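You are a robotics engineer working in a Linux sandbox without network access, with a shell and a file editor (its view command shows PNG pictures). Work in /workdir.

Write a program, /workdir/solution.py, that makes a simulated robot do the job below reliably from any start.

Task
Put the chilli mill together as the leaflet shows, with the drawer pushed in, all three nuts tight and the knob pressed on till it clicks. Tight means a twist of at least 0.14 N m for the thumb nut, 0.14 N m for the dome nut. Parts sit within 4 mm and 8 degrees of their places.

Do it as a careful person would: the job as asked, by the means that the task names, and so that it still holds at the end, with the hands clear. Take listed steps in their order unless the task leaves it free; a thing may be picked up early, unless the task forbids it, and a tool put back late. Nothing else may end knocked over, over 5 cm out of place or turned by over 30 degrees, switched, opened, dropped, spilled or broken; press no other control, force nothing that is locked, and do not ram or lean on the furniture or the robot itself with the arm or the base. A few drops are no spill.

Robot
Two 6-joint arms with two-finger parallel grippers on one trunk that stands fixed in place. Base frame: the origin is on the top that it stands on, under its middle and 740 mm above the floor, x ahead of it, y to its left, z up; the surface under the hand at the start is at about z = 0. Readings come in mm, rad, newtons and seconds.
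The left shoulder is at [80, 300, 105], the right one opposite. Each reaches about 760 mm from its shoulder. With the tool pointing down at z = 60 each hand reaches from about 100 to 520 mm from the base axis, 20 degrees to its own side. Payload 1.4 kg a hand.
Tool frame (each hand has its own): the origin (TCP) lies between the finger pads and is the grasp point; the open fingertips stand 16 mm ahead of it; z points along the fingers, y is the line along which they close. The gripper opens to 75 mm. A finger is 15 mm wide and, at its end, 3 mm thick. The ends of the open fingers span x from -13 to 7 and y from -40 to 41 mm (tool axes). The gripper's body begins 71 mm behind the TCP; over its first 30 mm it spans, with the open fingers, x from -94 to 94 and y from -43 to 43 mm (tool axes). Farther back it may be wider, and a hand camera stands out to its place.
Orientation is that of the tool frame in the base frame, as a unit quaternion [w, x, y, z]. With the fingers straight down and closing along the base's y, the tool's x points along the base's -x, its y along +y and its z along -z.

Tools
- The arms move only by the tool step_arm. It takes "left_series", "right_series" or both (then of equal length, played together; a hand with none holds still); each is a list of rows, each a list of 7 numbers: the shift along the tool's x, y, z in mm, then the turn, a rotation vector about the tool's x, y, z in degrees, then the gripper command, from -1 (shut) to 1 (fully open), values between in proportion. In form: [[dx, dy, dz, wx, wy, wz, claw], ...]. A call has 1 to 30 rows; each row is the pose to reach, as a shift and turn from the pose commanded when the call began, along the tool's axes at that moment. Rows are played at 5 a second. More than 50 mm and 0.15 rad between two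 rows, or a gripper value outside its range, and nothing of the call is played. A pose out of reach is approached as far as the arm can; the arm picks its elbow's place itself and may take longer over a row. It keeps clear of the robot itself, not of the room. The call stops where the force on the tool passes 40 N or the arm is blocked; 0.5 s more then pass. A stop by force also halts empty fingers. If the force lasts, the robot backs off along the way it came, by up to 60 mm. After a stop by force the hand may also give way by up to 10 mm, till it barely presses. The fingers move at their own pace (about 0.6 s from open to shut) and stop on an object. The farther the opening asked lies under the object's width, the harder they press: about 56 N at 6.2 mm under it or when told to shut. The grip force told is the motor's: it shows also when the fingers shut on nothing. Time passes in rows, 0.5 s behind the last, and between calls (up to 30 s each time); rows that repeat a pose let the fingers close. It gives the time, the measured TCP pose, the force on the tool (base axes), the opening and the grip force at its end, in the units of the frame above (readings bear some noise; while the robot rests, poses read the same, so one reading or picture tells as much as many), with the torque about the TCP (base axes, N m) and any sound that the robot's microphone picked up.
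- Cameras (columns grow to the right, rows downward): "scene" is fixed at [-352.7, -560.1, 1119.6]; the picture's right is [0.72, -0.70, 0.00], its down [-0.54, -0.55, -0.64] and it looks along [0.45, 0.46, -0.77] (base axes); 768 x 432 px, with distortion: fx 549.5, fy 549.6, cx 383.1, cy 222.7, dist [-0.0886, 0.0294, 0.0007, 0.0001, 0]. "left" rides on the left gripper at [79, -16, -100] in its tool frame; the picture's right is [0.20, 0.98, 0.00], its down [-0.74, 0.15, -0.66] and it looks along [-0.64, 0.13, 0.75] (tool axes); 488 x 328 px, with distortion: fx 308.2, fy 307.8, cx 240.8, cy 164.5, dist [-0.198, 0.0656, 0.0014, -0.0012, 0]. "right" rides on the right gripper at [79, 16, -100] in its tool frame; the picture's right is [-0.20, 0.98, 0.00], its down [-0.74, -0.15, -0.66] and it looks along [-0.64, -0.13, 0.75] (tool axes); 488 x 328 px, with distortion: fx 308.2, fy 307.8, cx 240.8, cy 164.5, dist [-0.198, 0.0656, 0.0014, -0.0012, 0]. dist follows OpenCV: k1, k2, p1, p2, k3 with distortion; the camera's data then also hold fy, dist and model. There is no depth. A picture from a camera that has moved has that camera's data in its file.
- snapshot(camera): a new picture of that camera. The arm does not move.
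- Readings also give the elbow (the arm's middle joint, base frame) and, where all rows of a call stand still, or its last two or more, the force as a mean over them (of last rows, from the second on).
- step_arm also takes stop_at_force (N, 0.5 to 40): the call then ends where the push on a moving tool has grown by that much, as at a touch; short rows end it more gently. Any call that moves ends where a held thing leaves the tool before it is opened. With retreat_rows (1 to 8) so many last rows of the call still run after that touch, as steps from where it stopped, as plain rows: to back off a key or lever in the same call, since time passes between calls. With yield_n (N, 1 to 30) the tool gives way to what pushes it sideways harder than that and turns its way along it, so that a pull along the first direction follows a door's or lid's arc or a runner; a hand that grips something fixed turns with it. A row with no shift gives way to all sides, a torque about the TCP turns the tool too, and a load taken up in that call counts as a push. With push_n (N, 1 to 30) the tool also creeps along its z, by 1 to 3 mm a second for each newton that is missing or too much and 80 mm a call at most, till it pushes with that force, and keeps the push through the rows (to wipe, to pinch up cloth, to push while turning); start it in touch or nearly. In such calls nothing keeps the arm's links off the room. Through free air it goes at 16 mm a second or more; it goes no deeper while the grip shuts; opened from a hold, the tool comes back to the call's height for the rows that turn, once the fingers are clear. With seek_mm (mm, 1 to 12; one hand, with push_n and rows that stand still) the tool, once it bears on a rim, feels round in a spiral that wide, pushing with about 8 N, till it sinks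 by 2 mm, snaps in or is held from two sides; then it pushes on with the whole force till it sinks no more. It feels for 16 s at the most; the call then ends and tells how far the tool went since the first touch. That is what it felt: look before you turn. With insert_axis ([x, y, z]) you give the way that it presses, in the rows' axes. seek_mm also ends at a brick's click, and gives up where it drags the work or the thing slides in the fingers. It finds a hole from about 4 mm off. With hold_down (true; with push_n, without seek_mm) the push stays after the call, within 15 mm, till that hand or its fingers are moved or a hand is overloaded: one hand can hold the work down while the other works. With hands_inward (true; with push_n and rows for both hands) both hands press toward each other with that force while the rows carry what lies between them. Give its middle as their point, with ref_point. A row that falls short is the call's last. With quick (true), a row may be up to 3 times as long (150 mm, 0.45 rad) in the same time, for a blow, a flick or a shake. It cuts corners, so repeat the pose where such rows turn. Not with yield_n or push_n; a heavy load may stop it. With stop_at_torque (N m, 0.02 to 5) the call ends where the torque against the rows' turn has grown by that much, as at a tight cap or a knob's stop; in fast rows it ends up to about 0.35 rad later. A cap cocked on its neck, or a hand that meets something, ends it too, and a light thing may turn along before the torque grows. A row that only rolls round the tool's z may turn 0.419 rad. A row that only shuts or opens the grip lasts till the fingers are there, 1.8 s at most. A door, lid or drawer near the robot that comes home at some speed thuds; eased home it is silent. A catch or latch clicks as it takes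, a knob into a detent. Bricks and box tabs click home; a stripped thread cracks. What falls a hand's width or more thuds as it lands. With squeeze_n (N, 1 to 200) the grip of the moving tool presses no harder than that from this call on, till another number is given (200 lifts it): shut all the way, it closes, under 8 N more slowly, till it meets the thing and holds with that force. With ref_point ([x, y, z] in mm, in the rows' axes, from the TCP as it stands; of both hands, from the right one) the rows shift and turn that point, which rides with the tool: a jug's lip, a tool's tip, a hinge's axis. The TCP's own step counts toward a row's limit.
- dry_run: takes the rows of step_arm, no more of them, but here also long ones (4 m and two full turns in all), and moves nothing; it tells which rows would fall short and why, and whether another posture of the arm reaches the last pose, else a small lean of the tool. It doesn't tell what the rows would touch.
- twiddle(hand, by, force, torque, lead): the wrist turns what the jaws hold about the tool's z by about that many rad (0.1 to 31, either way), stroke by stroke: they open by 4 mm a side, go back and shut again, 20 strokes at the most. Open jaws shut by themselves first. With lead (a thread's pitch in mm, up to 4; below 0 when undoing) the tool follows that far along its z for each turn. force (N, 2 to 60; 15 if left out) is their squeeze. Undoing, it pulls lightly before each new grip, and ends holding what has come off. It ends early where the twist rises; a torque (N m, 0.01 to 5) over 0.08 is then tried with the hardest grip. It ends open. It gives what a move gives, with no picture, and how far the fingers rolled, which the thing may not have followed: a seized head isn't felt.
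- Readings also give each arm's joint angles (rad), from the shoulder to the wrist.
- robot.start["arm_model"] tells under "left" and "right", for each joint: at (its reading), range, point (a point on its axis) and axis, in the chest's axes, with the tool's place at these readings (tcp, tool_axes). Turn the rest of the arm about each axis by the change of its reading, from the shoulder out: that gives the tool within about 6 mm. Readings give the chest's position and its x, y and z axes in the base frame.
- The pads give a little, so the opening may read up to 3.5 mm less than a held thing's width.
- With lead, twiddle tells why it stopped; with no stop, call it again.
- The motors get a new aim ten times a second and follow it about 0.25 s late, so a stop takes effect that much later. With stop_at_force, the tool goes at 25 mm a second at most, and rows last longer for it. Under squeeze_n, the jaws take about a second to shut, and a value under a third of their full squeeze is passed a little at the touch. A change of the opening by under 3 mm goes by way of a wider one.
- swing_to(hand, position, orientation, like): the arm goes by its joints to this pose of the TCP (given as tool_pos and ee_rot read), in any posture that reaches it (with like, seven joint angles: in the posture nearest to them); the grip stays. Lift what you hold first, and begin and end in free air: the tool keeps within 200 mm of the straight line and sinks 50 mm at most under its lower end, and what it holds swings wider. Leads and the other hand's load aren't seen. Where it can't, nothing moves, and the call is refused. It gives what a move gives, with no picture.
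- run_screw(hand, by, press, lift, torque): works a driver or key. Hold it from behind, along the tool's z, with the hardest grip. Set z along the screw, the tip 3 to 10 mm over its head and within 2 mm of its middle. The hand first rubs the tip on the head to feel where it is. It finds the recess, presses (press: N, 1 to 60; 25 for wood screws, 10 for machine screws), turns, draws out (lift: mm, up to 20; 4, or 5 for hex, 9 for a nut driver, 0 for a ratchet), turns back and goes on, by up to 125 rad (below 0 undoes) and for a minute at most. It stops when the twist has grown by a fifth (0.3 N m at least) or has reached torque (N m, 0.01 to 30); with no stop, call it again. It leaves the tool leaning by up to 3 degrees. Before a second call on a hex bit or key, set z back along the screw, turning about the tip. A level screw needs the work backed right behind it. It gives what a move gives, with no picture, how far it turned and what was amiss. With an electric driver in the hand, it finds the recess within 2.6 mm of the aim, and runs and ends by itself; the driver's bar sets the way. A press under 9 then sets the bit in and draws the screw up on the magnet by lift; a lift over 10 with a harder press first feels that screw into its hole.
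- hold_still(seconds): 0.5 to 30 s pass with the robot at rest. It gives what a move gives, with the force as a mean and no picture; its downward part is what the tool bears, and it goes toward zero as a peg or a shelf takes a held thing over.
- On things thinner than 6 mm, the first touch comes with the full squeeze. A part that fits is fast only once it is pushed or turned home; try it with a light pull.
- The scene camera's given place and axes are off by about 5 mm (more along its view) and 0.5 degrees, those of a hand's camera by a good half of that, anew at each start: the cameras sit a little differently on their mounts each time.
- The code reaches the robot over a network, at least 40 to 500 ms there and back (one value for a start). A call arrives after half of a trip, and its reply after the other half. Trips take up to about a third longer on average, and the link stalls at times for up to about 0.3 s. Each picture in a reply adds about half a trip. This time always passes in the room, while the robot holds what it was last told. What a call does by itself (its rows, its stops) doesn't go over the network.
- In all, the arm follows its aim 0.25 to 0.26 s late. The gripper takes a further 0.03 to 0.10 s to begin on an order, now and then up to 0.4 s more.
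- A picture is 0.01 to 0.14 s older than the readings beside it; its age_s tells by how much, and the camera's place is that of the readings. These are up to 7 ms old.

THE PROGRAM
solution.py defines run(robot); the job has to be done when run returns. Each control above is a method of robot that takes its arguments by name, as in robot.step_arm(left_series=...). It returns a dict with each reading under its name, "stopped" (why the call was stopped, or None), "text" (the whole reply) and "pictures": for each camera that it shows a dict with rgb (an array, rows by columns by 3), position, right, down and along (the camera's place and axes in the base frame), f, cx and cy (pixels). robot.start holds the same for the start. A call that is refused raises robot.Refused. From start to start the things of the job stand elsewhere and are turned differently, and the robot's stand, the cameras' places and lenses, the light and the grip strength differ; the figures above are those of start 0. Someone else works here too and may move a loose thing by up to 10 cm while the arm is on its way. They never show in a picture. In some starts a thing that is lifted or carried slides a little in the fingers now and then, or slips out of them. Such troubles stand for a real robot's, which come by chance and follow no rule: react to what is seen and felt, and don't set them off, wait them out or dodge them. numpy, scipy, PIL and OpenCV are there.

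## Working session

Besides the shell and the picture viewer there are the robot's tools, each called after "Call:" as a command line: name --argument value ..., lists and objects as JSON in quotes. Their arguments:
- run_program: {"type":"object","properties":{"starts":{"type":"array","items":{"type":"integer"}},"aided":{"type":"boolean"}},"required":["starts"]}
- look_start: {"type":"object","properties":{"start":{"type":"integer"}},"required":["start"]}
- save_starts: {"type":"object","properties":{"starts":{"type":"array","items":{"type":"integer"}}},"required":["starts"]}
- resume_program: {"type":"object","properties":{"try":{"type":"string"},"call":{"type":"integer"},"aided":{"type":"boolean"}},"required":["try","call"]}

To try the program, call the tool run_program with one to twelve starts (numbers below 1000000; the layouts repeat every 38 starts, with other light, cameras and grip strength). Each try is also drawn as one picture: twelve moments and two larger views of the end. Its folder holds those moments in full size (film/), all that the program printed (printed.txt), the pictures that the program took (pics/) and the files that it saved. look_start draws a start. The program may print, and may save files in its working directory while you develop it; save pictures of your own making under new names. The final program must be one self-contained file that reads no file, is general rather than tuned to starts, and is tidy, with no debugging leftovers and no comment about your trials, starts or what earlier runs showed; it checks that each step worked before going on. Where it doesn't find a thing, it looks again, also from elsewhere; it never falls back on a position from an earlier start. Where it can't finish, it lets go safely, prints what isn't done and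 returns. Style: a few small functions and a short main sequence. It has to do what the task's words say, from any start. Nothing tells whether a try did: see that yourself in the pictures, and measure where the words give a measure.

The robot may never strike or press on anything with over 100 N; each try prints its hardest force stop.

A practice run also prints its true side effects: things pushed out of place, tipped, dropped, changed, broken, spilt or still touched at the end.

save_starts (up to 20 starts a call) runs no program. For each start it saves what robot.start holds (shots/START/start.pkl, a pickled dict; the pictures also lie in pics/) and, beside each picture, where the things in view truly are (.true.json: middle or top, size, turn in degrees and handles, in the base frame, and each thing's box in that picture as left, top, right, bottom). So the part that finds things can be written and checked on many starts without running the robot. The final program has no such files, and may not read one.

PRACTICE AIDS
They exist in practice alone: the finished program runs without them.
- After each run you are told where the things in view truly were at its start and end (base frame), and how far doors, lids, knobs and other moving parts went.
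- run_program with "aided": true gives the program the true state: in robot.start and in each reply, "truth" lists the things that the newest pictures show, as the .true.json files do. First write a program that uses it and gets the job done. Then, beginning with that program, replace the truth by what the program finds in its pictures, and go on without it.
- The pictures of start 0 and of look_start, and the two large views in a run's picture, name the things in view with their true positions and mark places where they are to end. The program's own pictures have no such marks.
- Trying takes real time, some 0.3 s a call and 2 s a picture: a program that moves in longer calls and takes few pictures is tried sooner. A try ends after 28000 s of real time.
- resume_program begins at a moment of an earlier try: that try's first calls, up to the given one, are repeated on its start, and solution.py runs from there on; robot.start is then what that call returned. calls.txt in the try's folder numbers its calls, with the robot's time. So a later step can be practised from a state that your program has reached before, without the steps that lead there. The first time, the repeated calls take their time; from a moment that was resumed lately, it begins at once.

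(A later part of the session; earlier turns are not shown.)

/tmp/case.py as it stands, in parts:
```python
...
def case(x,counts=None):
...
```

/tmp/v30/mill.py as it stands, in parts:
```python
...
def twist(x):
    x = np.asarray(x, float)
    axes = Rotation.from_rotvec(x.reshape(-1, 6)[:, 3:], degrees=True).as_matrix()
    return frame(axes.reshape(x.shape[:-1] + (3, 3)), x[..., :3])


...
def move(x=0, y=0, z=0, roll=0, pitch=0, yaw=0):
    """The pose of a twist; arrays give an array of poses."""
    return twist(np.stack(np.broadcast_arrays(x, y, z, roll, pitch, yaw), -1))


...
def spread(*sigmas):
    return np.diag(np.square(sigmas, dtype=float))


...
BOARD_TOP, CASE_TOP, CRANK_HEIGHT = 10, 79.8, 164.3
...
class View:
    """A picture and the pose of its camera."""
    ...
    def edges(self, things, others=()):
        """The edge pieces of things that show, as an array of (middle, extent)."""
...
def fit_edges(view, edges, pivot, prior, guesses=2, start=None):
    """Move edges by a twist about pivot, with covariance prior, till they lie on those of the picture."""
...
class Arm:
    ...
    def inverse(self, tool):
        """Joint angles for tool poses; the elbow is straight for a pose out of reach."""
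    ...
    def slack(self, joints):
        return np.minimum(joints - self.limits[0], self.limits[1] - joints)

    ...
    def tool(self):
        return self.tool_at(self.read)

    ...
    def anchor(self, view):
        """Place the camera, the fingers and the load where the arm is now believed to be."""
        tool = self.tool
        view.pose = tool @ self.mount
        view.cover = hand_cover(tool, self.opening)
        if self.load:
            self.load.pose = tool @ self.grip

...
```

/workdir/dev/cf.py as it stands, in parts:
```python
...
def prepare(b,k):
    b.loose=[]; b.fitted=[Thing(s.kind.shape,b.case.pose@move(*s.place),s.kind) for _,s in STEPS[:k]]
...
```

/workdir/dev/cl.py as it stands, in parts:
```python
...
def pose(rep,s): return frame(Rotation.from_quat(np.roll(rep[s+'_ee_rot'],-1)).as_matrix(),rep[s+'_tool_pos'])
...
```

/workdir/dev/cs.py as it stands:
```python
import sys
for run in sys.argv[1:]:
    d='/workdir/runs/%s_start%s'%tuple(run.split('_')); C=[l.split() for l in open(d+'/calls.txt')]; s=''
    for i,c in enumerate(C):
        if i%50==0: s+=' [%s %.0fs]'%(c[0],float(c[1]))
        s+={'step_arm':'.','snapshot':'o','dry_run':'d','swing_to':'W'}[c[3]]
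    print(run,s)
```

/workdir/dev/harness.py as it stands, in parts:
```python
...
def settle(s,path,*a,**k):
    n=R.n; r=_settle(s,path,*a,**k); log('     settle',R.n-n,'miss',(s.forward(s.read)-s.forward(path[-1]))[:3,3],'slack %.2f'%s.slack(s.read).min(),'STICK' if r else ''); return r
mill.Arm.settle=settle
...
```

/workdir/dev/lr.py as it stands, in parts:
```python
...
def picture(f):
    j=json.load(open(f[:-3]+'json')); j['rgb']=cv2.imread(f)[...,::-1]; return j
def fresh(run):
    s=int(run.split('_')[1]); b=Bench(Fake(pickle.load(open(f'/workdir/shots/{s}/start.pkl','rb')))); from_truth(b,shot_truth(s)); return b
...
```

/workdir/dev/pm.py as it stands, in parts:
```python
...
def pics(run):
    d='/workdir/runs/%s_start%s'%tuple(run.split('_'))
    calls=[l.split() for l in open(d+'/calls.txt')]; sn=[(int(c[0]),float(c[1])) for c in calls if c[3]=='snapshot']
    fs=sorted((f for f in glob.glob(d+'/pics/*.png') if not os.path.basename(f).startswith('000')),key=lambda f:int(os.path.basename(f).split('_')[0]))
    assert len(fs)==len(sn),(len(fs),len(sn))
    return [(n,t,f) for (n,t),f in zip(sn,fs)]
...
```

Call:
run_program --starts '[212,213,214,215,216,217,218,219,220,221,222,223]'

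```text
start 212: the program ran to its end; ended at 2614 s after 1114 calls; force stops 0; side effects: none; picture: runs/031_start212/film.png
truly, at the start (base frame, mm): mill drawer middle [393.0, 337.0, 31.0], turned -49.0 degrees; burr spindle middle [395.0, 155.0, 71.0], turned -90.0 degrees; burr ring middle [143.0, 71.0, 9.0], turned -107.0 degrees; mill hopper middle [409.0, -310.0, 39.0], turned -61.0 degrees; hopper lid middle [460.0, 177.0, 21.0], turned -13.0 degrees; spacer ring middle [282.0, 383.0, 16.0], turned 91.0 degrees; mill crank middle [458.0, 63.0, 23.0], turned 77.0 degrees; thumb nut middle [160.0, -252.0, 12.0], turned -84.0 degrees; thumb nut middle [156.0, -104.0, 8.0], turned 87.0 degrees; dome nut middle [254.0, -213.0, 20.0], turned -19.0 degrees; crank knob middle [254.0, -383.0, 18.0], turned -31.0 degrees; brown drumette middle [270.0, -438.0, 18.0], turned -176.0 degrees; oblong dish middle [270.0, -500.0, 6.0], turned 180.0 degrees; mill case middle [310.0, 10.0, 59.0], turned -90.0 degrees; white prep board middle [335.0, 10.0, 5.0], turned -90.0 degrees; red drumette middle [270.0, -562.0, 18.0], turned 176.0 degrees
truly, at the end (base frame, mm): mill drawer middle [290.0, 10.0, 53.0], turned -90.0 degrees; burr spindle middle [315.0, 11.0, 137.0], turned 151.0 degrees; mill hopper middle [315.0, 10.0, 119.0], turned -91.0 degrees; hopper lid middle [460.0, 177.0, 21.0], turned -13.0 degrees; spacer ring middle [282.0, 383.0, 16.0], turned 91.0 degrees; mill crank middle [458.0, 63.0, 23.0], turned 77.0 degrees; thumb nut middle [315.0, 76.0, 102.0], turned 171.0 degrees; thumb nut middle [156.0, -104.0, 8.0], turned 87.0 degrees; dome nut middle [257.0, -212.0, 20.0], turned -19.0 degrees; crank knob middle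 [254.0, -383.0, 18.0], turned -31.0 degrees; brown drumette middle [270.0, -438.0, 18.0], turned -176.0 degrees; yellow drumette middle [270.0, -499.0, 19.0], turned -2.0 degrees; oblong dish middle [270.0, -500.0, 6.0], turned 180.0 degrees; red drumette middle [270.0, -562.0, 18.0], turned 176.0 degrees; dip tub middle [310.0, -700.0, 17.0], turned -90.0 degrees
the spindle is not in the fingers
the thumb nut is not found
the thumb nut is not found
the thumb nut is not found
the thumb nut is not found
the thumb nut is not found
the thumb nut is not found
not done: thumb nut, lid, spacer ring, crank, dome nut, knob

start 213: the program ran to its end; ended at 1284 s after 734 calls; force stops 0; side effects: none; picture: runs/031_start213/film.png
truly, at the start (base frame, mm): mill drawer middle [218.0, 444.0, 31.0], turned 63.0 degrees; burr spindle middle [395.0, 255.0, 71.0], turned -90.0 degrees; burr ring middle [158.0, 101.0, 14.0], turned 169.0 degrees; mill hopper middle [461.0, 11.0, 39.0], turned -85.0 degrees; hopper lid middle [307.0, 277.0, 21.0], turned 2.0 degrees; spacer ring middle [192.0, 40.0, 16.0], turned -164.0 degrees; mill crank middle [325.0, -247.0, 23.0], turned -167.0 degrees; thumb nut middle [476.0, 171.0, 18.0], turned -25.0 degrees; thumb nut middle [239.0, -246.0, 18.0], turned -115.0 degrees; dome nut middle [220.0, -108.0, 20.0], turned -74.0 degrees; crank knob middle [162.0, -21.0, 18.0], turned -178.0 degrees; brown drumette middle [270.0, -338.0, 18.0], turned -176.0 degrees; mill case middle [310.0, 110.0, 59.0], turned -90.0 degrees; yellow drumette middle [270.0, -399.0, 19.0], turned -2.0 degrees; oblong dish middle [270.0, -400.0, 6.0], turned 180.0 degrees; white prep board middle [335.0, 110.0, 5.0], turned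 -90.0 degrees
truly, at the end (base frame, mm): mill drawer middle [291.0, 110.0, 53.0], turned -90.0 degrees; mill hopper middle [315.0, 111.0, 119.0], turned -90.0 degrees; hopper lid middle [316.0, 110.0, 153.0], turned 0.0 degrees; spacer ring middle [316.0, 109.0, 169.0], turned -168.0 degrees; mill crank middle [313.0, 71.0, 188.0], turned -94.0 degrees; thumb nut middle [315.0, 176.0, 102.0], turned 47.0 degrees; thumb nut middle [315.0, 44.0, 102.0], turned 110.0 degrees; dome nut middle [316.0, 109.0, 197.0], turned 96.0 degrees; crank knob middle [311.0, 31.0, 198.0], turned 173.0 degrees; yellow drumette middle [270.0, -399.0, 19.0], turned -2.0 degrees; red drumette middle [270.0, -462.0, 18.0], turned 176.0 degrees; brown drumette middle [270.0, -338.0, 18.0], turned -176.0 degrees; oblong dish middle [270.0, -400.0, 6.0], turned 180.0 degrees; dip tub middle [310.0, -600.0, 17.0], turned -90.0 degrees; mill case middle [310.0, 110.0, 59.0], turned -90.0 degrees; white prep board middle [335.0, 110.0, 5.0], turned -90.0 degrees
the mill is put together

start 214: the program ran to its end; ended at 1710 s after 998 calls; force stops 0; side effects: none; picture: runs/031_start214/film.png
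truly, at the start (base frame, mm): mill drawer middle [288.0, 444.0, 31.0], turned -49.0 degrees; burr spindle middle [395.0, 205.0, 71.0], turned -90.0 degrees; burr ring middle [443.0, 285.0, 19.0], turned 77.0 degrees; mill hopper middle [468.0, -45.0, 39.0], turned -93.0 degrees; hopper lid middle [370.0, 302.0, 21.0], turned -173.0 degrees; spacer ring middle [245.0, 189.0, 16.0], turned -125.0 degrees; mill crank middle [321.0, -107.0, 23.0], turned -117.0 degrees; thumb nut middle [160.0, 204.0, 12.0], turned 91.0 degrees; thumb nut middle [348.0, -189.0, 18.0], turned -127.0 degrees; dome nut middle [141.0, -270.0, 10.0], turned 32.0 degrees; crank knob middle [178.0, 22.0, 28.0], turned 165.0 degrees; brown drumette middle [270.0, -388.0, 18.0], turned -176.0 degrees; yellow drumette middle [270.0, -449.0, 19.0], turned -2.0 degrees; oblong dish middle [270.0, -450.0, 6.0], turned 180.0 degrees; mill case middle [310.0, 60.0, 59.0], turned -90.0 degrees; white prep board middle [335.0, 60.0, 5.0], turned -90.0 degrees
truly, at the end (base frame, mm): mill drawer middle [291.0, 60.0, 53.0], turned -90.0 degrees; mill hopper middle [315.0, 60.0, 119.0], turned -90.0 degrees; hopper lid middle [316.0, 60.0, 153.0], turned -180.0 degrees; spacer ring middle [316.0, 60.0, 169.0], turned -115.0 degrees; mill crank middle [316.0, 21.0, 188.0], turned -90.0 degrees; thumb nut middle [315.0, -6.0, 102.0], turned 50.0 degrees; thumb nut middle [315.0, 126.0, 102.0], turned 7.0 degrees; dome nut middle [316.0, 59.0, 197.0], turned 173.0 degrees; crank knob middle [316.0, -19.0, 199.0], turned 24.0 degrees; brown drumette middle [270.0, -388.0, 18.0], turned -176.0 degrees; yellow drumette middle [270.0, -449.0, 19.0], turned -2.0 degrees; oblong dish middle [270.0, -450.0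, 6.0], turned 180.0 degrees; red drumette middle [270.0, -512.0, 18.0], turned 176.0 degrees; dip tub middle [310.0, -650.0, 17.0], turned -90.0 degrees; mill case middle [310.0, 60.0, 59.0], turned -90.0 degrees; white prep board middle [335.0, 60.0, 5.0], turned -90.0 degrees
no grip on the dome nut leads to its place
the left arm was stopped on its way
the mill is put together

start 215: the program ran to its end; ended at 1629 s after 765 calls; force stops 0; side effects: none; picture: runs/031_start215/film.png
truly, at the start (base frame, mm): mill drawer middle [129.0, 54.0, 26.0], turned -92.0 degrees; burr spindle middle [395.0, 155.0, 71.0], turned -90.0 degrees; burr ring middle [276.0, -174.0, 19.0], turned -26.0 degrees; mill hopper middle [392.0, -331.0, 39.0], turned 122.0 degrees; hopper lid middle [319.0, 334.0, 21.0], turned -109.0 degrees; spacer ring middle [455.0, 7.0, 16.0], turned 147.0 degrees; mill crank middle [172.0, -141.0, 23.0], turned 44.0 degrees; thumb nut middle [285.0, -343.0, 18.0], turned -161.0 degrees; thumb nut middle [467.0, -197.0, 18.0], turned -117.0 degrees; dome nut middle [403.0, -162.0, 20.0], turned 51.0 degrees; crank knob middle [122.0, -39.0, 18.0], turned 167.0 degrees; brown drumette middle [270.0, -438.0, 18.0], turned -176.0 degrees; yellow drumette middle [270.0, -499.0, 19.0], turned -2.0 degrees; oblong dish middle [270.0, -500.0, 6.0], turned 180.0 degrees; mill case middle [310.0, 10.0, 59.0], turned -90.0 degrees; white prep board middle [335.0, 10.0, 5.0], turned -90.0 degrees
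truly, at the end (base frame, mm): mill drawer middle [291.0, 9.0, 53.0], turned -90.0 degrees; mill hopper middle [316.0, 10.0, 119.0], turned 90.0 degrees; hopper lid middle [315.0, 9.0, 153.0], turned -121.0 degrees; spacer ring middle [315.0, 9.0, 169.0], turned 155.0 degrees; mill crank middle [316.0, -29.0, 188.0], turned -90.0 degrees; thumb nut middle [315.0, -56.0, 102.0], turned 70.0 degrees; thumb nut middle [315.0, 76.0, 102.0], turned 10.0 degrees; dome nut middle [316.0, 9.0, 197.0], turned -139.0 degrees; crank knob middle [316.0, -69.0, 199.0], turned -46.0 degrees; brown drumette middle [270.0, -438.0, 18.0], turned -176.0 degrees; yellow drumette middle [270.0, -499.0, 19.0], turned -2.0 degrees; oblong dish middle [270.0, -500.0, 6.0], turned 180.0 degrees; red drumette middle [270.0, -562.0, 18.0], turned 176.0 degrees; dip tub middle [310.0, -700.0, 17.0], turned -90.0 degrees; mill case middle [310.0, 10.0, 59.0], turned -90.0 degrees
no grip on the crank leads to its place
the mill is put together

start 216: the program ran to its end; ended at 1835 s after 1041 calls; force stops 0; side effects: none; picture: runs/031_start216/film.png
truly, at the start (base frame, mm): mill drawer middle [280.0, 261.0, 31.0], turned 159.0 degrees; burr spindle middle [395.0, 55.0, 71.0], turned -90.0 degrees; burr ring middle [137.0, 64.0, 9.0], turned -57.0 degrees; mill hopper middle [372.0, -313.0, 39.0], turned -144.0 degrees; hopper lid middle [246.0, 146.0, 21.0], turned -96.0 degrees; spacer ring middle [480.0, -19.0, 16.0], turned 15.0 degrees; mill crank middle [439.0, -133.0, 23.0], turned -75.0 degrees; thumb nut middle [149.0, -24.0, 8.0], turned -26.0 degrees; thumb nut middle [158.0, -432.0, 8.0], turned -32.0 degrees; dome nut middle [322.0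, -456.0, 20.0], turned -167.0 degrees; crank knob middle [185.0, -92.0, 28.0], turned -54.0 degrees; mill case middle [310.0, -90.0, 59.0], turned -90.0 degrees; white prep board middle [335.0, -90.0, 5.0], turned -90.0 degrees; leaflet middle [615.0, -90.0, 133.0], turned -90.0 degrees; brown drumette middle [270.0, -538.0, 18.0], turned -176.0 degrees; yellow drumette middle [270.0, -599.0, 19.0], turned -2.0 degrees
truly, at the end (base frame, mm): mill drawer middle [291.0, -91.0, 53.0], turned -90.0 degrees; burr spindle middle [316.0, -90.0, 137.0], turned -160.0 degrees; mill hopper middle [316.0, -90.0, 119.0], turned -90.0 degrees; hopper lid middle [316.0, -90.0, 153.0], turned -89.0 degrees; spacer ring middle [316.0, -90.0, 169.0], turned 25.0 degrees; mill crank middle [314.0, -128.0, 187.0], turned -92.0 degrees; thumb nut middle [315.0, -24.0, 102.0], turned -169.0 degrees; thumb nut middle [315.0, -156.0, 102.0], turned -104.0 degrees; dome nut middle [316.0, -90.0, 197.0], turned 180.0 degrees; crank knob middle [313.0, -169.0, 197.0], turned -13.0 degrees; brown drumette middle [270.0, -538.0, 18.0], turned -176.0 degrees; yellow drumette middle [270.0, -599.0, 19.0], turned -2.0 degrees; oblong dish middle [270.0, -600.0, 6.0], turned 180.0 degrees; red drumette middle [270.0, -662.0, 18.0], turned 176.0 degrees; mill case middle [310.0, -90.0, 59.0], turned -90.0 degrees; white prep board middle [335.0, -90.0, 5.0], turned -90.0 degrees
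the left arm does not get to its place
the burr ring does not go down
the thumb nut is not in the fingers
the right arm was stopped on its way
the mill is put together

start 217: the program ran to its end; ended at 1524 s after 853 calls; force stops 0; side effects: none; picture: runs/031_start217/film.png
truly, at the start (base frame, mm): mill drawer middle [352.0, 777.0, 31.0], turned 130.0 degrees; burr ring middle [310.0, 619.0, 19.0], turned 90.0 degrees; mill hopper middle [265.0, 124.0, 39.0], turned -104.0 degrees; hopper lid middle [155.0, 449.0, 16.0], turned 149.0 degrees; spacer ring middle [435.0, 439.0, 16.0], turned -58.0 degrees; mill crank middle [137.0, 130.0, 18.0], turned 27.0 degrees; thumb nut middle [325.0, 282.0, 18.0], turned 177.0 degrees; thumb nut middle [361.0, 32.0, 18.0], turned -14.0 degrees; dome nut middle [456.0, 239.0, 20.0], turned 68.0 degrees; crank knob middle [450.0, 325.0, 28.0], turned 144.0 degrees; dip tub middle [310.0, -300.0, 17.0], turned -90.0 degrees; mill case middle [310.0, 410.0, 59.0], turned -90.0 degrees; red drumette middle [270.0, -162.0, 18.0], turned 176.0 degrees; white prep board middle [335.0, 410.0, 5.0], turned -90.0 degrees; yellow drumette middle [270.0, -99.0, 19.0], turned -2.0 degrees; oblong dish middle [270.0, -100.0, 6.0], turned 180.0 degrees
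truly, at the end (base frame, mm): mill drawer middle [290.0, 409.0, 53.0], turned -90.0 degrees; mill hopper middle [316.0, 409.0, 119.0], turned -90.0 degrees; hopper lid middle [314.0, 409.0, 153.0], turned 150.0 degrees; spacer ring middle [314.0, 409.0, 169.0], turned -127.0 degrees; mill crank middle [316.0, 370.0, 188.0], turned -88.0 degrees; thumb nut middle [315.0, 344.0, 102.0], turned 23.0 degrees; thumb nut middle [315.0, 476.0, 102.0], turned -27.0 degrees; dome nut middle [315.0, 408.0, 197.0], turned -135.0 degrees; crank knob middle [318.0, 330.0, 198.0], turned 150.0 degrees; mill case middle [310.0, 410.0, 59.0], turned -90.0 degrees; white prep board middle [335.0, 410.0, 5.0], turned -90.0 degrees; dip tub middle [310.0, -300.0, 17.0], turned -90.0 degrees; leaflet middle [464.0, -480.0, 133.0], turned -90.0 degrees; red drumette middle [270.0, -162.0, 18.0], turned 176.0 degrees; yellow drumette middle [270.0, -99.0, 19.0], turned -2.0 degrees; oblong dish middle [270.0, -100.0, 6.0], turned 180.0 degrees
the mill is put together

start 218: the program ran to its end; ended at 1481 s after 850 calls; force stops 0; side effects: none; picture: runs/031_start218/film.png
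truly, at the start (base frame, mm): mill drawer middle [167.0, 675.0, 30.0], turned 109.0 degrees; burr spindle middle [395.0, 655.0, 71.0], turned -90.0 degrees; burr ring middle [452.0, 643.0, 19.0], turned -149.0 degrees; mill hopper middle [420.0, 250.0, 39.0], turned -118.0 degrees; hopper lid middle [307.0, 668.0, 21.0], turned -166.0 degrees; spacer ring middle [178.0, 571.0, 16.0], turned 166.0 degrees; mill crank middle [154.0, 240.0, 13.0], turned 92.0 degrees; thumb nut middle [420.0, 425.0, 18.0], turned 79.0 degrees; thumb nut middle [306.0, 154.0, 18.0], turned -31.0 degrees; dome nut middle [245.0, 357.0, 20.0], turned 52.0 degrees; crank knob middle [312.0, 357.0, 28.0], turned 133.0 degrees; dip tub middle [310.0, -200.0, 17.0], turned -90.0 degrees; leaflet middle [464.0, -380.0, 133.0], turned -90.0 degrees; mill case middle [310.0, 510.0, 59.0], turned -90.0 degrees; white prep board middle [335.0, 510.0, 5.0], turned -90.0 degrees; red drumette middle [270.0, -62.0, 18.0], turned 176.0 degrees
truly, at the end (base frame, mm): mill drawer middle [290.0, 510.0, 53.0], turned -90.0 degrees; mill hopper middle [315.0, 509.0, 119.0], turned -90.0 degrees; hopper lid middle [315.0, 510.0, 153.0], turned -169.0 degrees; spacer ring middle [315.0, 510.0, 169.0], turned 165.0 degrees; mill crank middle [327.0, 473.0, 185.0], turned -71.0 degrees; thumb nut middle [315.0, 576.0, 102.0], turned -172.0 degrees; dome nut middle [314.0, 509.0, 203.0], turned 60.0 degrees; mill case middle [310.0, 510.0, 59.0], turned -90.0 degrees; leaflet middle [464.0, -380.0, 133.0], turned -90.0 degrees; white prep board middle [335.0, 510.0, 5.0], turned -90.0 degrees; dip tub middle [310.0, -200.0, 17.0], turned -90.0 degrees; leaflet middle [614.0, 538.0, 133.0], turned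 -92.0 degrees; brown drumette middle [270.0, 62.0, 18.0], turned -176.0 degrees; red drumette middle [270.0, -62.0, 18.0], turned 176.0 degrees
no grip on the crank leads to its place
the crank has slid in the fingers
the crank cannot be held
the crank cannot be held
the right arm does not get to its place
the crank cannot be held
the right arm does not get to its place
the crank cannot be held
the right arm does not get to its place
the right arm does not get to its place
not done: dome nut, knob

start 219: the program ran to its end; ended at 1771 s after 949 calls; force stops 0; side effects: none; picture: runs/031_start219/film.png
truly, at the start (base frame, mm): mill drawer middle [265.0, 323.0, 31.0], turned 71.0 degrees; burr spindle middle [395.0, 155.0, 71.0], turned -90.0 degrees; burr ring middle [442.0, 235.0, 19.0], turned -116.0 degrees; mill hopper middle [448.0, -168.0, 39.0], turned 93.0 degrees; hopper lid middle [144.0, 208.0, 11.0], turned 178.0 degrees; spacer ring middle [325.0, 139.0, 16.0], turned -161.0 degrees; mill crank middle [158.0, -1.0, 20.0], turned -129.0 degrees; thumb nut middle [336.0, 198.0, 18.0], turned -77.0 degrees; thumb nut middle [165.0, -194.0, 10.0], turned 13.0 degrees; dome nut middle [271.0, -216.0, 20.0], turned -14.0 degrees; crank knob middle [233.0, -135.0, 28.0], turned 19.0 degrees; oblong dish middle [270.0, -500.0, 6.0], turned 180.0 degrees; mill case middle [310.0, 10.0, 59.0], turned -90.0 degrees; white prep board middle [335.0, 10.0, 5.0], turned -90.0 degrees; red drumette middle [270.0, -562.0, 18.0], turned 176.0 degrees; leaflet middle [615.0, 10.0, 133.0], turned -90.0 degrees
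truly, at the end (base frame, mm): mill drawer middle [290.0, 10.0, 53.0], turned -90.0 degrees; mill hopper middle [316.0, 10.0, 119.0], turned 89.0 degrees; hopper lid middle [316.0, 9.0, 153.0], turned 89.0 degrees; spacer ring middle [316.0, 9.0, 169.0], turned -118.0 degrees; mill crank middle [316.0, -30.0, 187.0], turned -90.0 degrees; thumb nut middle [316.0, 76.0, 102.0], turned 146.0 degrees; thumb nut middle [315.0, -56.0, 102.0], turned 35.0 degrees; dome nut middle [316.0, 8.0, 197.0], turned 153.0 degrees; crank knob middle [317.0, -70.0, 198.0], turned 18.0 degrees; brown drumette middle [270.0, -438.0, 18.0], turned -176.0 degrees; yellow drumette middle [270.0, -499.0, 19.0], turned -2.0 degrees; oblong dish middle [270.0, -500.0, 6.0], turned 180.0 degrees; red drumette middle [270.0, -562.0, 18.0], turned 176.0 degrees; dip tub middle [310.0, -700.0, 17.0], turned -90.0 degrees
the left arm was stopped on its way
no grip on the crank leads to its place
no grip on the crank leads to its place
no grip on the crank leads to its place
no grip on the crank leads to its place
no grip on the crank leads to its place
no grip on the crank leads to its place
the mill is put together

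start 220: the program ran to its end; ended at 1618 s after 775 calls; force stops 0; side effects: none; picture: runs/031_start220/film.png
truly, at the start (base frame, mm): mill drawer middle [263.0, 283.0, 31.0], turned 76.0 degrees; burr spindle middle [395.0, 105.0, 71.0], turned -90.0 degrees; burr ring middle [156.0, -4.0, 14.0], turned 106.0 degrees; mill hopper middle [423.0, -366.0, 39.0], turned 138.0 degrees; hopper lid middle [152.0, 71.0, 16.0], turned -96.0 degrees; spacer ring middle [267.0, 199.0, 16.0], turned -159.0 degrees; mill crank middle [471.0, -82.0, 23.0], turned 67.0 degrees; thumb nut middle [142.0, -234.0, 8.0], turned 13.0 degrees; thumb nut middle [165.0, -146.0, 10.0], turned 91.0 degrees; dome nut middle [224.0, -419.0, 20.0], turned 140.0 degrees; crank knob middle [283.0, -435.0, 18.0], turned -77.0 degrees; brown drumette middle [270.0, -488.0, 18.0], turned -176.0 degrees; mill case middle [310.0, -40.0, 59.0], turned -90.0 degrees; white prep board middle [335.0, -40.0, 5.0], turned -90.0 degrees; yellow drumette middle [270.0, -549.0, 19.0], turned -2.0 degrees; oblong dish middle [270.0, -550.0, 6.0], turned 180.0 degrees
truly, at the end (base frame, mm): mill drawer middle [290.0, -40.0, 53.0], turned -90.0 degrees; mill hopper middle [316.0, -41.0, 119.0], turned -90.0 degrees; hopper lid middle [317.0, -40.0, 153.0], turned 150.0 degrees; spacer ring middle [317.0, -41.0, 169.0], turned -153.0 degrees; mill crank middle [317.0, -79.0, 187.0], turned -90.0 degrees; thumb nut middle [315.0, -106.0, 102.0], turned 155.0 degrees; thumb nut middle [315.0, 26.0, 102.0], turned 15.0 degrees; dome nut middle [317.0, -41.0, 197.0], turned 87.0 degrees; crank knob middle [317.0, -119.0, 197.0], turned -3.0 degrees; brown drumette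 middle [270.0, -488.0, 18.0], turned -176.0 degrees; yellow drumette middle [270.0, -549.0, 19.0], turned -2.0 degrees; oblong dish middle [270.0, -550.0, 6.0], turned 180.0 degrees; red drumette middle [270.0, -612.0, 18.0], turned 176.0 degrees; dip tub middle [310.0, -750.0, 17.0], turned -90.0 degrees; mill case middle [310.0, -40.0, 59.0], turned -90.0 degrees
the mill is put together

start 221: the program ran to its end; ended at 1832 s after 953 calls; force stops 0; side effects: none; picture: runs/031_start221/film.png
truly, at the start (base frame, mm): mill drawer middle [428.0, 227.0, 31.0], turned 81.0 degrees; burr spindle middle [395.0, 155.0, 71.0], turned -90.0 degrees; burr ring middle [278.0, 160.0, 19.0], turned -35.0 degrees; mill hopper middle [434.0, -129.0, 39.0], turned 93.0 degrees; hopper lid middle [222.0, 376.0, 21.0], turned -16.0 degrees; spacer ring middle [167.0, 227.0, 12.0], turned -115.0 degrees; mill crank middle [121.0, -11.0, 13.0], turned 112.0 degrees; thumb nut middle [160.0, -339.0, 8.0], turned 117.0 degrees; thumb nut middle [287.0, -199.0, 18.0], turned 146.0 degrees; dome nut middle [346.0, -416.0, 12.0], turned 168.0 degrees; crank knob middle [197.0, -189.0, 28.0], turned -22.0 degrees; brown drumette middle [270.0, -438.0, 18.0], turned -176.0 degrees; oblong dish middle [270.0, -500.0, 6.0], turned -180.0 degrees; mill case middle [310.0, 10.0, 59.0], turned -90.0 degrees; white prep board middle [335.0, 10.0, 5.0], turned -90.0 degrees; red drumette middle [270.0, -562.0, 18.0], turned 176.0 degrees
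truly, at the end (base frame, mm): mill drawer middle [291.0, 9.0, 53.0], turned -90.0 degrees; mill hopper middle [316.0, 10.0, 119.0], turned 90.0 degrees; hopper lid middle [317.0, 10.0, 153.0], turned -30.0 degrees; spacer ring middle [317.0, 10.0, 169.0], turned 90.0 degrees; mill crank middle [316.0, -28.0, 188.0], turned -91.0 degrees; thumb nut middle [316.0, -56.0, 102.0], turned 40.0 degrees; thumb nut middle [316.0, 76.0, 102.0], turned -3.0 degrees; dome nut middle [316.0, 10.0, 197.0], turned -130.0 degrees; crank knob middle [315.0, -68.0, 199.0], turned -4.0 degrees; brown drumette middle [271.0, -441.0, 18.0], turned -177.0 degrees; yellow drumette middle [271.0, -501.0, 19.0], turned -3.0 degrees; oblong dish middle [270.0, -502.0, 6.0], turned 179.0 degrees; red drumette middle [270.0, -564.0, 18.0], turned 176.0 degrees; dip tub middle [310.0, -700.0, 17.0], turned -90.0 degrees
the mill is put together

start 222: the program ran to its end; ended at 1540 s after 937 calls; force stops 0; side effects: none; picture: runs/031_start222/film.png
truly, at the start (base frame, mm): mill drawer middle [195.0, 344.0, 31.0], turned -134.0 degrees; burr spindle middle [395.0, 155.0, 71.0], turned -90.0 degrees; burr ring middle [477.0, 7.0, 19.0], turned -23.0 degrees; mill hopper middle [436.0, -246.0, 39.0], turned 79.0 degrees; hopper lid middle [184.0, 160.0, 21.0], turned 156.0 degrees; spacer ring middle [320.0, 381.0, 16.0], turned 107.0 degrees; mill crank middle [141.0, -182.0, 19.0], turned -13.0 degrees; thumb nut middle [348.0, -361.0, 18.0], turned -157.0 degrees; thumb nut middle [179.0, -35.0, 18.0], turned 91.0 degrees; dome nut middle [297.0, -251.0, 20.0], turned -30.0 degrees; crank knob middle [163.0, -102.0, 18.0], turned 111.0 degrees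; brown drumette middle [270.0, -438.0, 18.0], turned -176.0 degrees; yellow drumette middle [270.0, -499.0, 19.0], turned -2.0 degrees; oblong dish middle [270.0, -500.0, 6.0], turned 180.0 degrees; mill case middle [310.0, 10.0, 59.0], turned -90.0 degrees; white prep board middle [335.0, 10.0, 5.0], turned -90.0 degrees
truly, at the end (base frame, mm): mill drawer middle [290.0, 10.0, 53.0], turned -90.0 degrees; mill hopper middle [316.0, 10.0, 119.0], turned 89.0 degrees; hopper lid middle [317.0, 9.0, 153.0], turned 149.0 degrees; spacer ring middle [317.0, 9.0, 169.0], turned 101.0 degrees; mill crank middle [316.0, -29.0, 188.0], turned -91.0 degrees; thumb nut middle [315.0, -56.0, 102.0], turned 66.0 degrees; thumb nut middle [316.0, 76.0, 102.0], turned -54.0 degrees; dome nut middle [316.0, 9.0, 197.0], turned 138.0 degrees; crank knob middle [315.0, -69.0, 199.0], turned 108.0 degrees; brown drumette middle [270.0, -438.0, 18.0], turned -176.0 degrees; yellow drumette middle [270.0, -499.0, 19.0], turned -2.0 degrees; oblong dish middle [270.0, -500.0, 6.0], turned 180.0 degrees; red drumette middle [270.0, -562.0, 18.0], turned 176.0 degrees; dip tub middle [310.0, -700.0, 17.0], turned -90.0 degrees
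no grip on the crank leads to its place
the right arm does not get to its place
the left arm does not get to its place
the mill is put together

start 223: the program ran to its end; ended at 1450 s after 786 calls; force stops 0; side effects: none; picture: runs/031_start223/film.png
truly, at the start (base frame, mm): mill drawer middle [354.0, 270.0, 31.0], turned 101.0 degrees; burr spindle middle [395.0, 55.0, 71.0], turned -90.0 degrees; burr ring middle [469.0, 7.0, 19.0], turned -66.0 degrees; mill hopper middle [281.0, -295.0, 39.0], turned 23.0 degrees; hopper lid middle [200.0, 68.0, 21.0], turned -146.0 degrees; spacer ring middle [194.0, 195.0, 16.0], turned -126.0 degrees; mill crank middle [139.0, -134.0, 13.0], turned 87.0 degrees; thumb nut middle [123.0, 55.0, 8.0], turned -145.0 degrees; thumb nut middle [470.0, -203.0, 18.0], turned 59.0 degrees; crank knob middle [462.0, -107.0, 28.0], turned 132.0 degrees; mill case middle [310.0, -90.0, 59.0], turned -90.0 degrees; white prep board middle [335.0, -90.0, 5.0], turned -90.0 degrees; leaflet middle [613.0, -157.0, 133.0], turned -90.0 degrees; brown drumette middle [270.0, -538.0, 18.0], turned -176.0 degrees; yellow drumette middle [270.0, -599.0, 19.0], turned -2.0 degrees; oblong dish middle [270.0, -600.0, 6.0], turned 180.0 degrees
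truly, at the end (base frame, mm): mill drawer middle [290.0, -90.0, 53.0], turned -90.0 degrees; mill hopper middle [316.0, -91.0, 119.0], turned 90.0 degrees; hopper lid middle [316.0, -91.0, 153.0], turned -150.0 degrees; spacer ring middle [316.0, -91.0, 169.0], turned -128.0 degrees; mill crank middle [318.0, -129.0, 188.0], turned -88.0 degrees; thumb nut middle [316.0, -156.0, 102.0], turned 79.0 degrees; thumb nut middle [315.0, -24.0, 102.0], turned -81.0 degrees; dome nut middle [316.0, -91.0, 197.0], turned -45.0 degrees; crank knob middle [319.0, -169.0, 199.0], turned 38.0 degrees; brown drumette middle [270.0, -538.0, 18.0], turned -176.0 degrees; yellow drumette middle [270.0, -599.0, 19.0], turned -2.0 degrees; oblong dish middle [270.0, -600.0, 6.0], turned 180.0 degrees; red drumette middle [270.0, -662.0, 18.0], turned 176.0 degrees; mill case middle [310.0, -90.0, 59.0], turned -90.0 degrees; white prep board middle [335.0, -90.0, 5.0], turned -90.0 degrees
the mill is put together
```

```bash
cd /workdir/dev; python cs.py 031_218 | cut -c700-; python pm.py 031_218 735-850
```

```text
..o......o.......o.......o..o..o.... [601 1053s]o...o..o.odd...o...o..o.o.o...o..o.odddd..o..o.o.o [651 1139s]..o.o......o..o..o..odddd..o...o..o.o......o.....o [701 1220s]..o..o....o............o.o...o............o.o....o [751 1303s].........o.o...o............o.o....o........o.o..o [801 1396s]...........o.o....o..........o.o....o.........o.o.
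```

View /tmp/a.png

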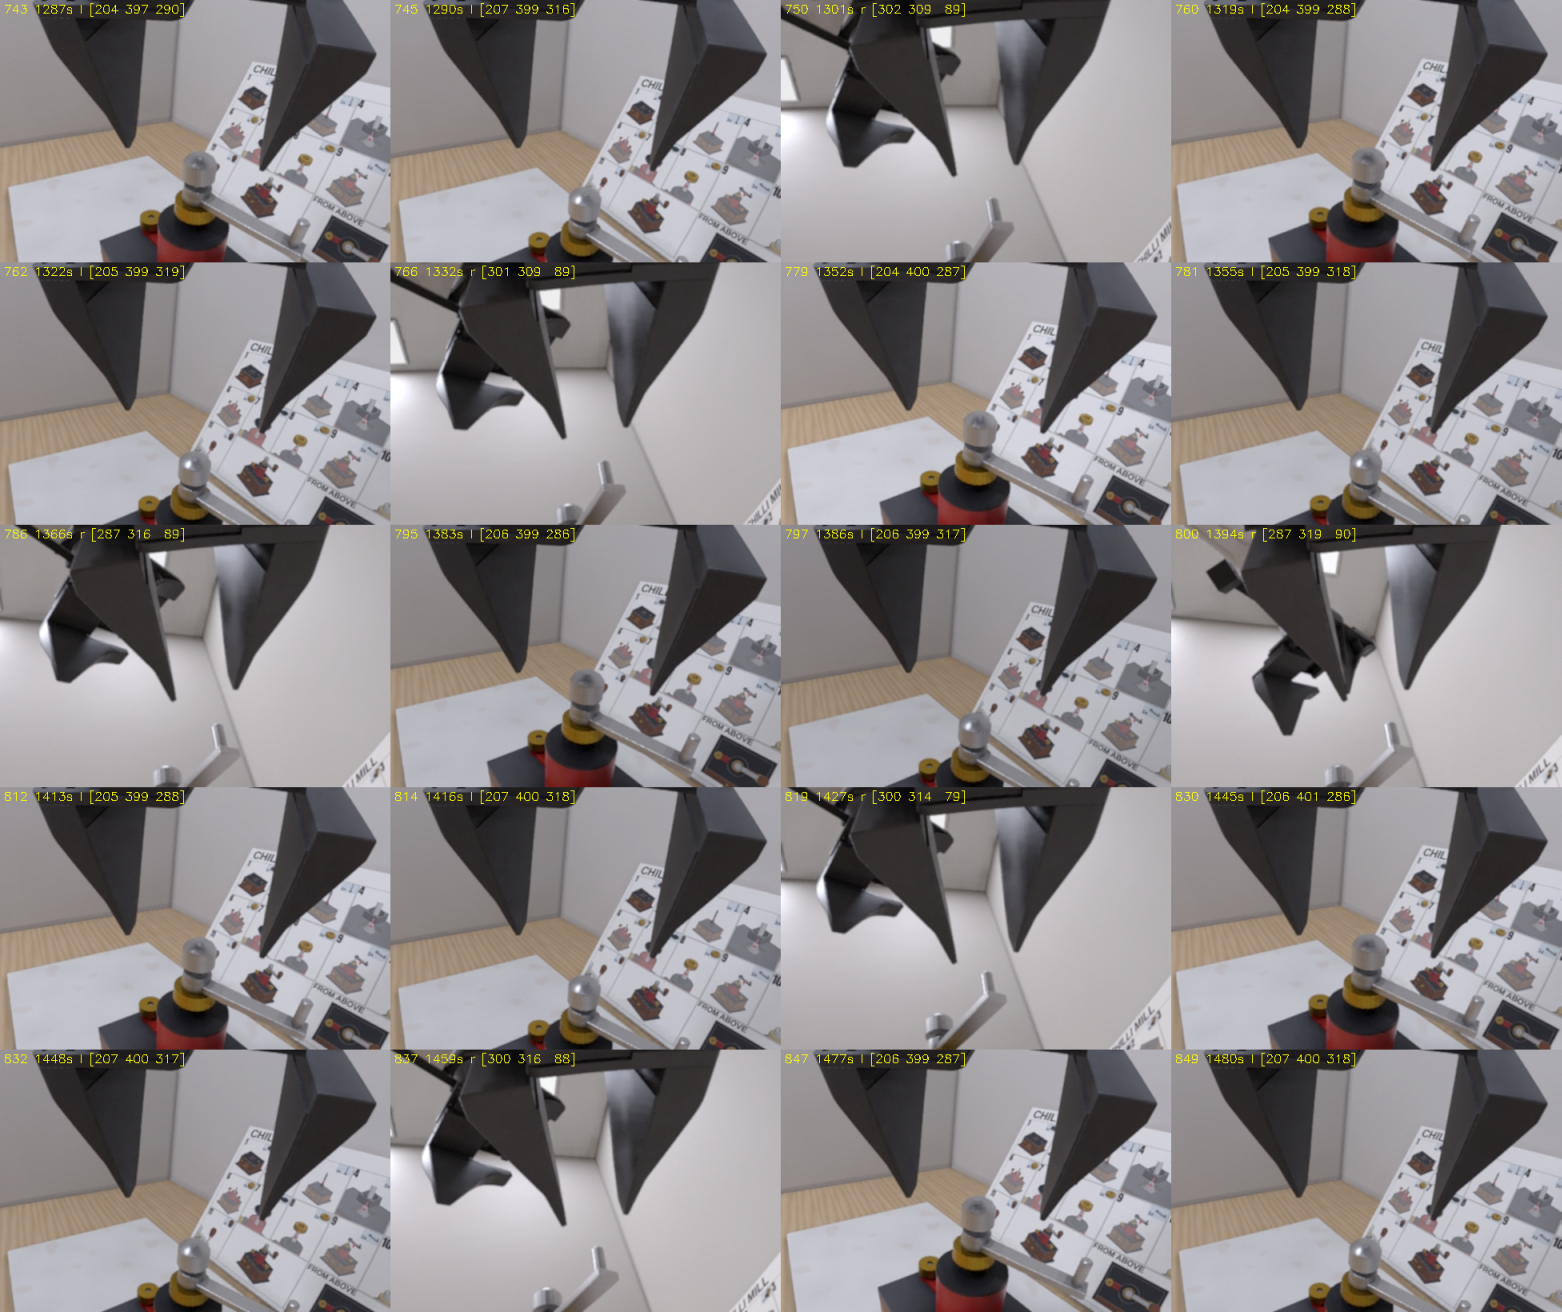

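Call:
save_starts --starts '[212,213,214,215,216,217,218,219,220,221,222,223]'

```text
shots/212: start.pkl, pics/000_scene.true.json, pics/000_right.true.json, pics/000_left.true.json
shots/213: start.pkl, pics/000_scene.true.json, pics/000_right.true.json, pics/000_left.true.json
shots/214: start.pkl, pics/000_scene.true.json, pics/000_right.true.json, pics/000_left.true.json
shots/215: start.pkl, pics/000_scene.true.json, pics/000_right.true.json, pics/000_left.true.json
shots/216: start.pkl, pics/000_scene.true.json, pics/000_right.true.json, pics/000_left.true.json
shots/217: start.pkl, pics/000_scene.true.json, pics/000_right.true.json, pics/000_left.true.json
shots/218: start.pkl, pics/000_scene.true.json, pics/000_right.true.json, pics/000_left.true.json
shots/219: start.pkl, pics/000_scene.true.json, pics/000_right.true.json, pics/000_left.true.json
shots/220: start.pkl, pics/000_scene.true.json, pics/000_right.true.json, pics/000_left.true.json
shots/221: start.pkl, pics/000_scene.true.json, pics/000_right.true.json, pics/000_left.true.json
shots/222: start.pkl, pics/000_scene.true.json, pics/000_right.true.json, pics/000_left.true.json
shots/223: start.pkl, pics/000_scene.true.json, pics/000_right.true.json, pics/000_left.true.json
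```

```bash
cd /workdir/dev; cat > /tmp/t218.py <<'EOF'
import sys; sys.path.insert(0,'/workdir/dev')
from cf import *
run='031_218'; b=fresh(run); prepare(b,10); a=b.arms[1]; b.fitted[-1].pose=move(z=6)@b.fitted[-1].pose
for n,t,f in pics(run):
    if 'right' in f:
        v=View(picture(f)); a.read=a.inverse(v.pose@inv(a.stated_mount)); a.opening=30; a.anchor(v); res=[]
        for yaw in (0,10,20):
            b.fitted[8].pose=b.case.pose@move(z=CRANK_HEIGHT,yaw=yaw)@move(roll=3)
            for dz in (-25,0,25):
                v.pose=a.tool@move(z=dz)@a.mount; piv=a.tool
                fit=fit_edges(v,v.edges(b.fitted[8:]),piv,spread(20,20,12,2,2,2),3); res.append((fit.support,fit.length,yaw,tuple(-fit.twist[:3]+(0,0,dz))))
        r=max(res); print(n,a.read.round(2).tolist(),'slack %.2f'%a.slack(a.read).min(),a.tool[:3,3],a.tool[:3,2].round(2).tolist(),'s%.2f l%d yaw %d'%r[:3],'true tool off (tool axes)',np.array(r[3]))
print(a.limits)
EOF
OPENBLAS_NUM_THREADS=1 python /tmp/t218.py; python cs.py 031_212 | cut -c1-900; python pm.py 031_212 7-50
```

```text
538 [1.35, -0.97, 1.03, 1.02, -0.2, -0.35] slack 0.76 [152.6 190.   76.9] [-0.09, 0.5, -0.86] s0.28 l112 yaw 20 true tool off (tool axes) [ 14.6 -13.4 -20. ]
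540 [1.34, -0.94, 0.96, 1.04, -0.19, -0.33] slack 0.71 [159.4 200.2  84.8] [-0.07, 0.51, -0.86] s0.50 l26 yaw 10 true tool off (tool axes) [-20.9  28.  -21.3]
557 [1.47, -1.26, 1.69, 0.36, 0.29, 0.33] slack 1.13 [141.9 162.9  53.5] [0.35, 0.64, -0.68] s0.41 l84 yaw 0 true tool off (tool axes) [-73.1  38.8 -22.9]
711 [1.22, -0.55, 0.86, -0.6, 0.05, 0.03] slack 0.61 [316.4 381.5 195.9] [0.37, 0.88, 0.29] s0.51 l317 yaw 10 true tool off (tool axes) [-2.7  7.9 -0.5]
730 [1.18, -0.53, 0.82, -0.56, -0.08, 0.05] slack 0.57 [321.3 384.  185.2] [0.29, 0.92, 0.26] s0.54 l497 yaw 20 true tool off (tool axes) [ 0.7 -2.5  2.7]
750 [1.12, -0.49, 0.75, -0.55, -0.31, 0.1] slack 0.50 [329.1 381.2 191.2] [0.13, 0.95, 0.28] s0.54 l370 yaw 20 true tool off (tool axes) [ 0.3 -3.1  3.4]
766 [1.12, -0.5, 0.76, -0.55, -0.3, 0.1] slack 0.51 [327.9 381.2 191.5] [0.13, 0.95, 0.28] s0.54 l362 yaw 20 true tool off (tool axes) [ 0.4 -3.   3.1]
786 [1.17, -0.52, 0.81, -0.57, -0.13, 0.05] slack 0.56 [323.  383.7 191.5] [0.25, 0.93, 0.28] s0.56 l392 yaw 20 true tool off (tool axes) [-0.8  2.2  3. ]
800 [1.17, -0.51, 0.78, -0.56, -0.13, 0.05] slack 0.53 [323.1 387.  192.9] [0.25, 0.93, 0.28] s0.57 l411 yaw 20 true tool off (tool axes) [-1.   2.6  3.5]
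819 [1.14, -0.48, 0.75, -0.54, -0.2, 0.07] slack 0.50 [333.4 385.1 180.5] [0.21, 0.94, 0.26] s0.59 l533 yaw 20 true tool off (tool axes) [-1.2  6.8  1.5]
837 [1.14, -0.49, 0.74, -0.53, -0.19, 0.07] slack 0.49 [334.2 385.3 190.5] [0.22, 0.94, 0.28] s0.60 l421 yaw 20 true tool off (tool axes) [-2.3  6.8  2.3]
(array([-2.8, -3.1,  0.2, -1.3, -1.5, -2.1]), array([2.8, 0.5, 2.8, 1.8, 1.5, 2.1]))
031_212  [1 1s]W..W..o..o..o.o.o..o..o.o..o.o..o.o..o..o.o..o..o. [51 154s]o.o..o..o..o.o..o..o..o.o.o.o.o..o.o.o..o.o..odddd [101 274s]d..o...o..o.o.o..o..o..o........odddd..o....o..o.. [151 360s]...o..o.o..o.dd..o.....o..o..o.....o...o..o.odddd. [201 466s].o...o..o.o...o..o..odddd..o.......o..o.o....o.... [251 533s]..o..o......o..o......o..o..odddd..o....o..o.o...o [301 607s]......o..o..o..o.o..o.dd..odd..odd..o..o..o.o.o... [351 711s]o..o.odddd..o.....o..o..o......o.....o.o..o....o.. [401 788s]o..o...o....o..o..o..o..o..o..o..o.o.o.o..o....... [451 942s]o...W..o...W..o..o.oW...o.o..o..o.o..o.o.o.o.o..o. [501 1053s]o..o..o.o.o..o..o..o.o.o..o..o.o..o..o.o..o..o.o.. [551 1186s]o..o.o..o.o.o..o..o.o.o..o.o..o.o..o.o.o.o..o..o.. [601 1310s]o.o..o.o.o.o..o..o.o.o..o..o.o..o.o.o..o.o.o.o.o.. [651 1431s]o.o.o..o.o.o..o..o..o.o.o..o..o.o..o..o.o.o.o.o.o. [701 1558s]o.o.o..o.o.o...o.o.o..o..o.
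```

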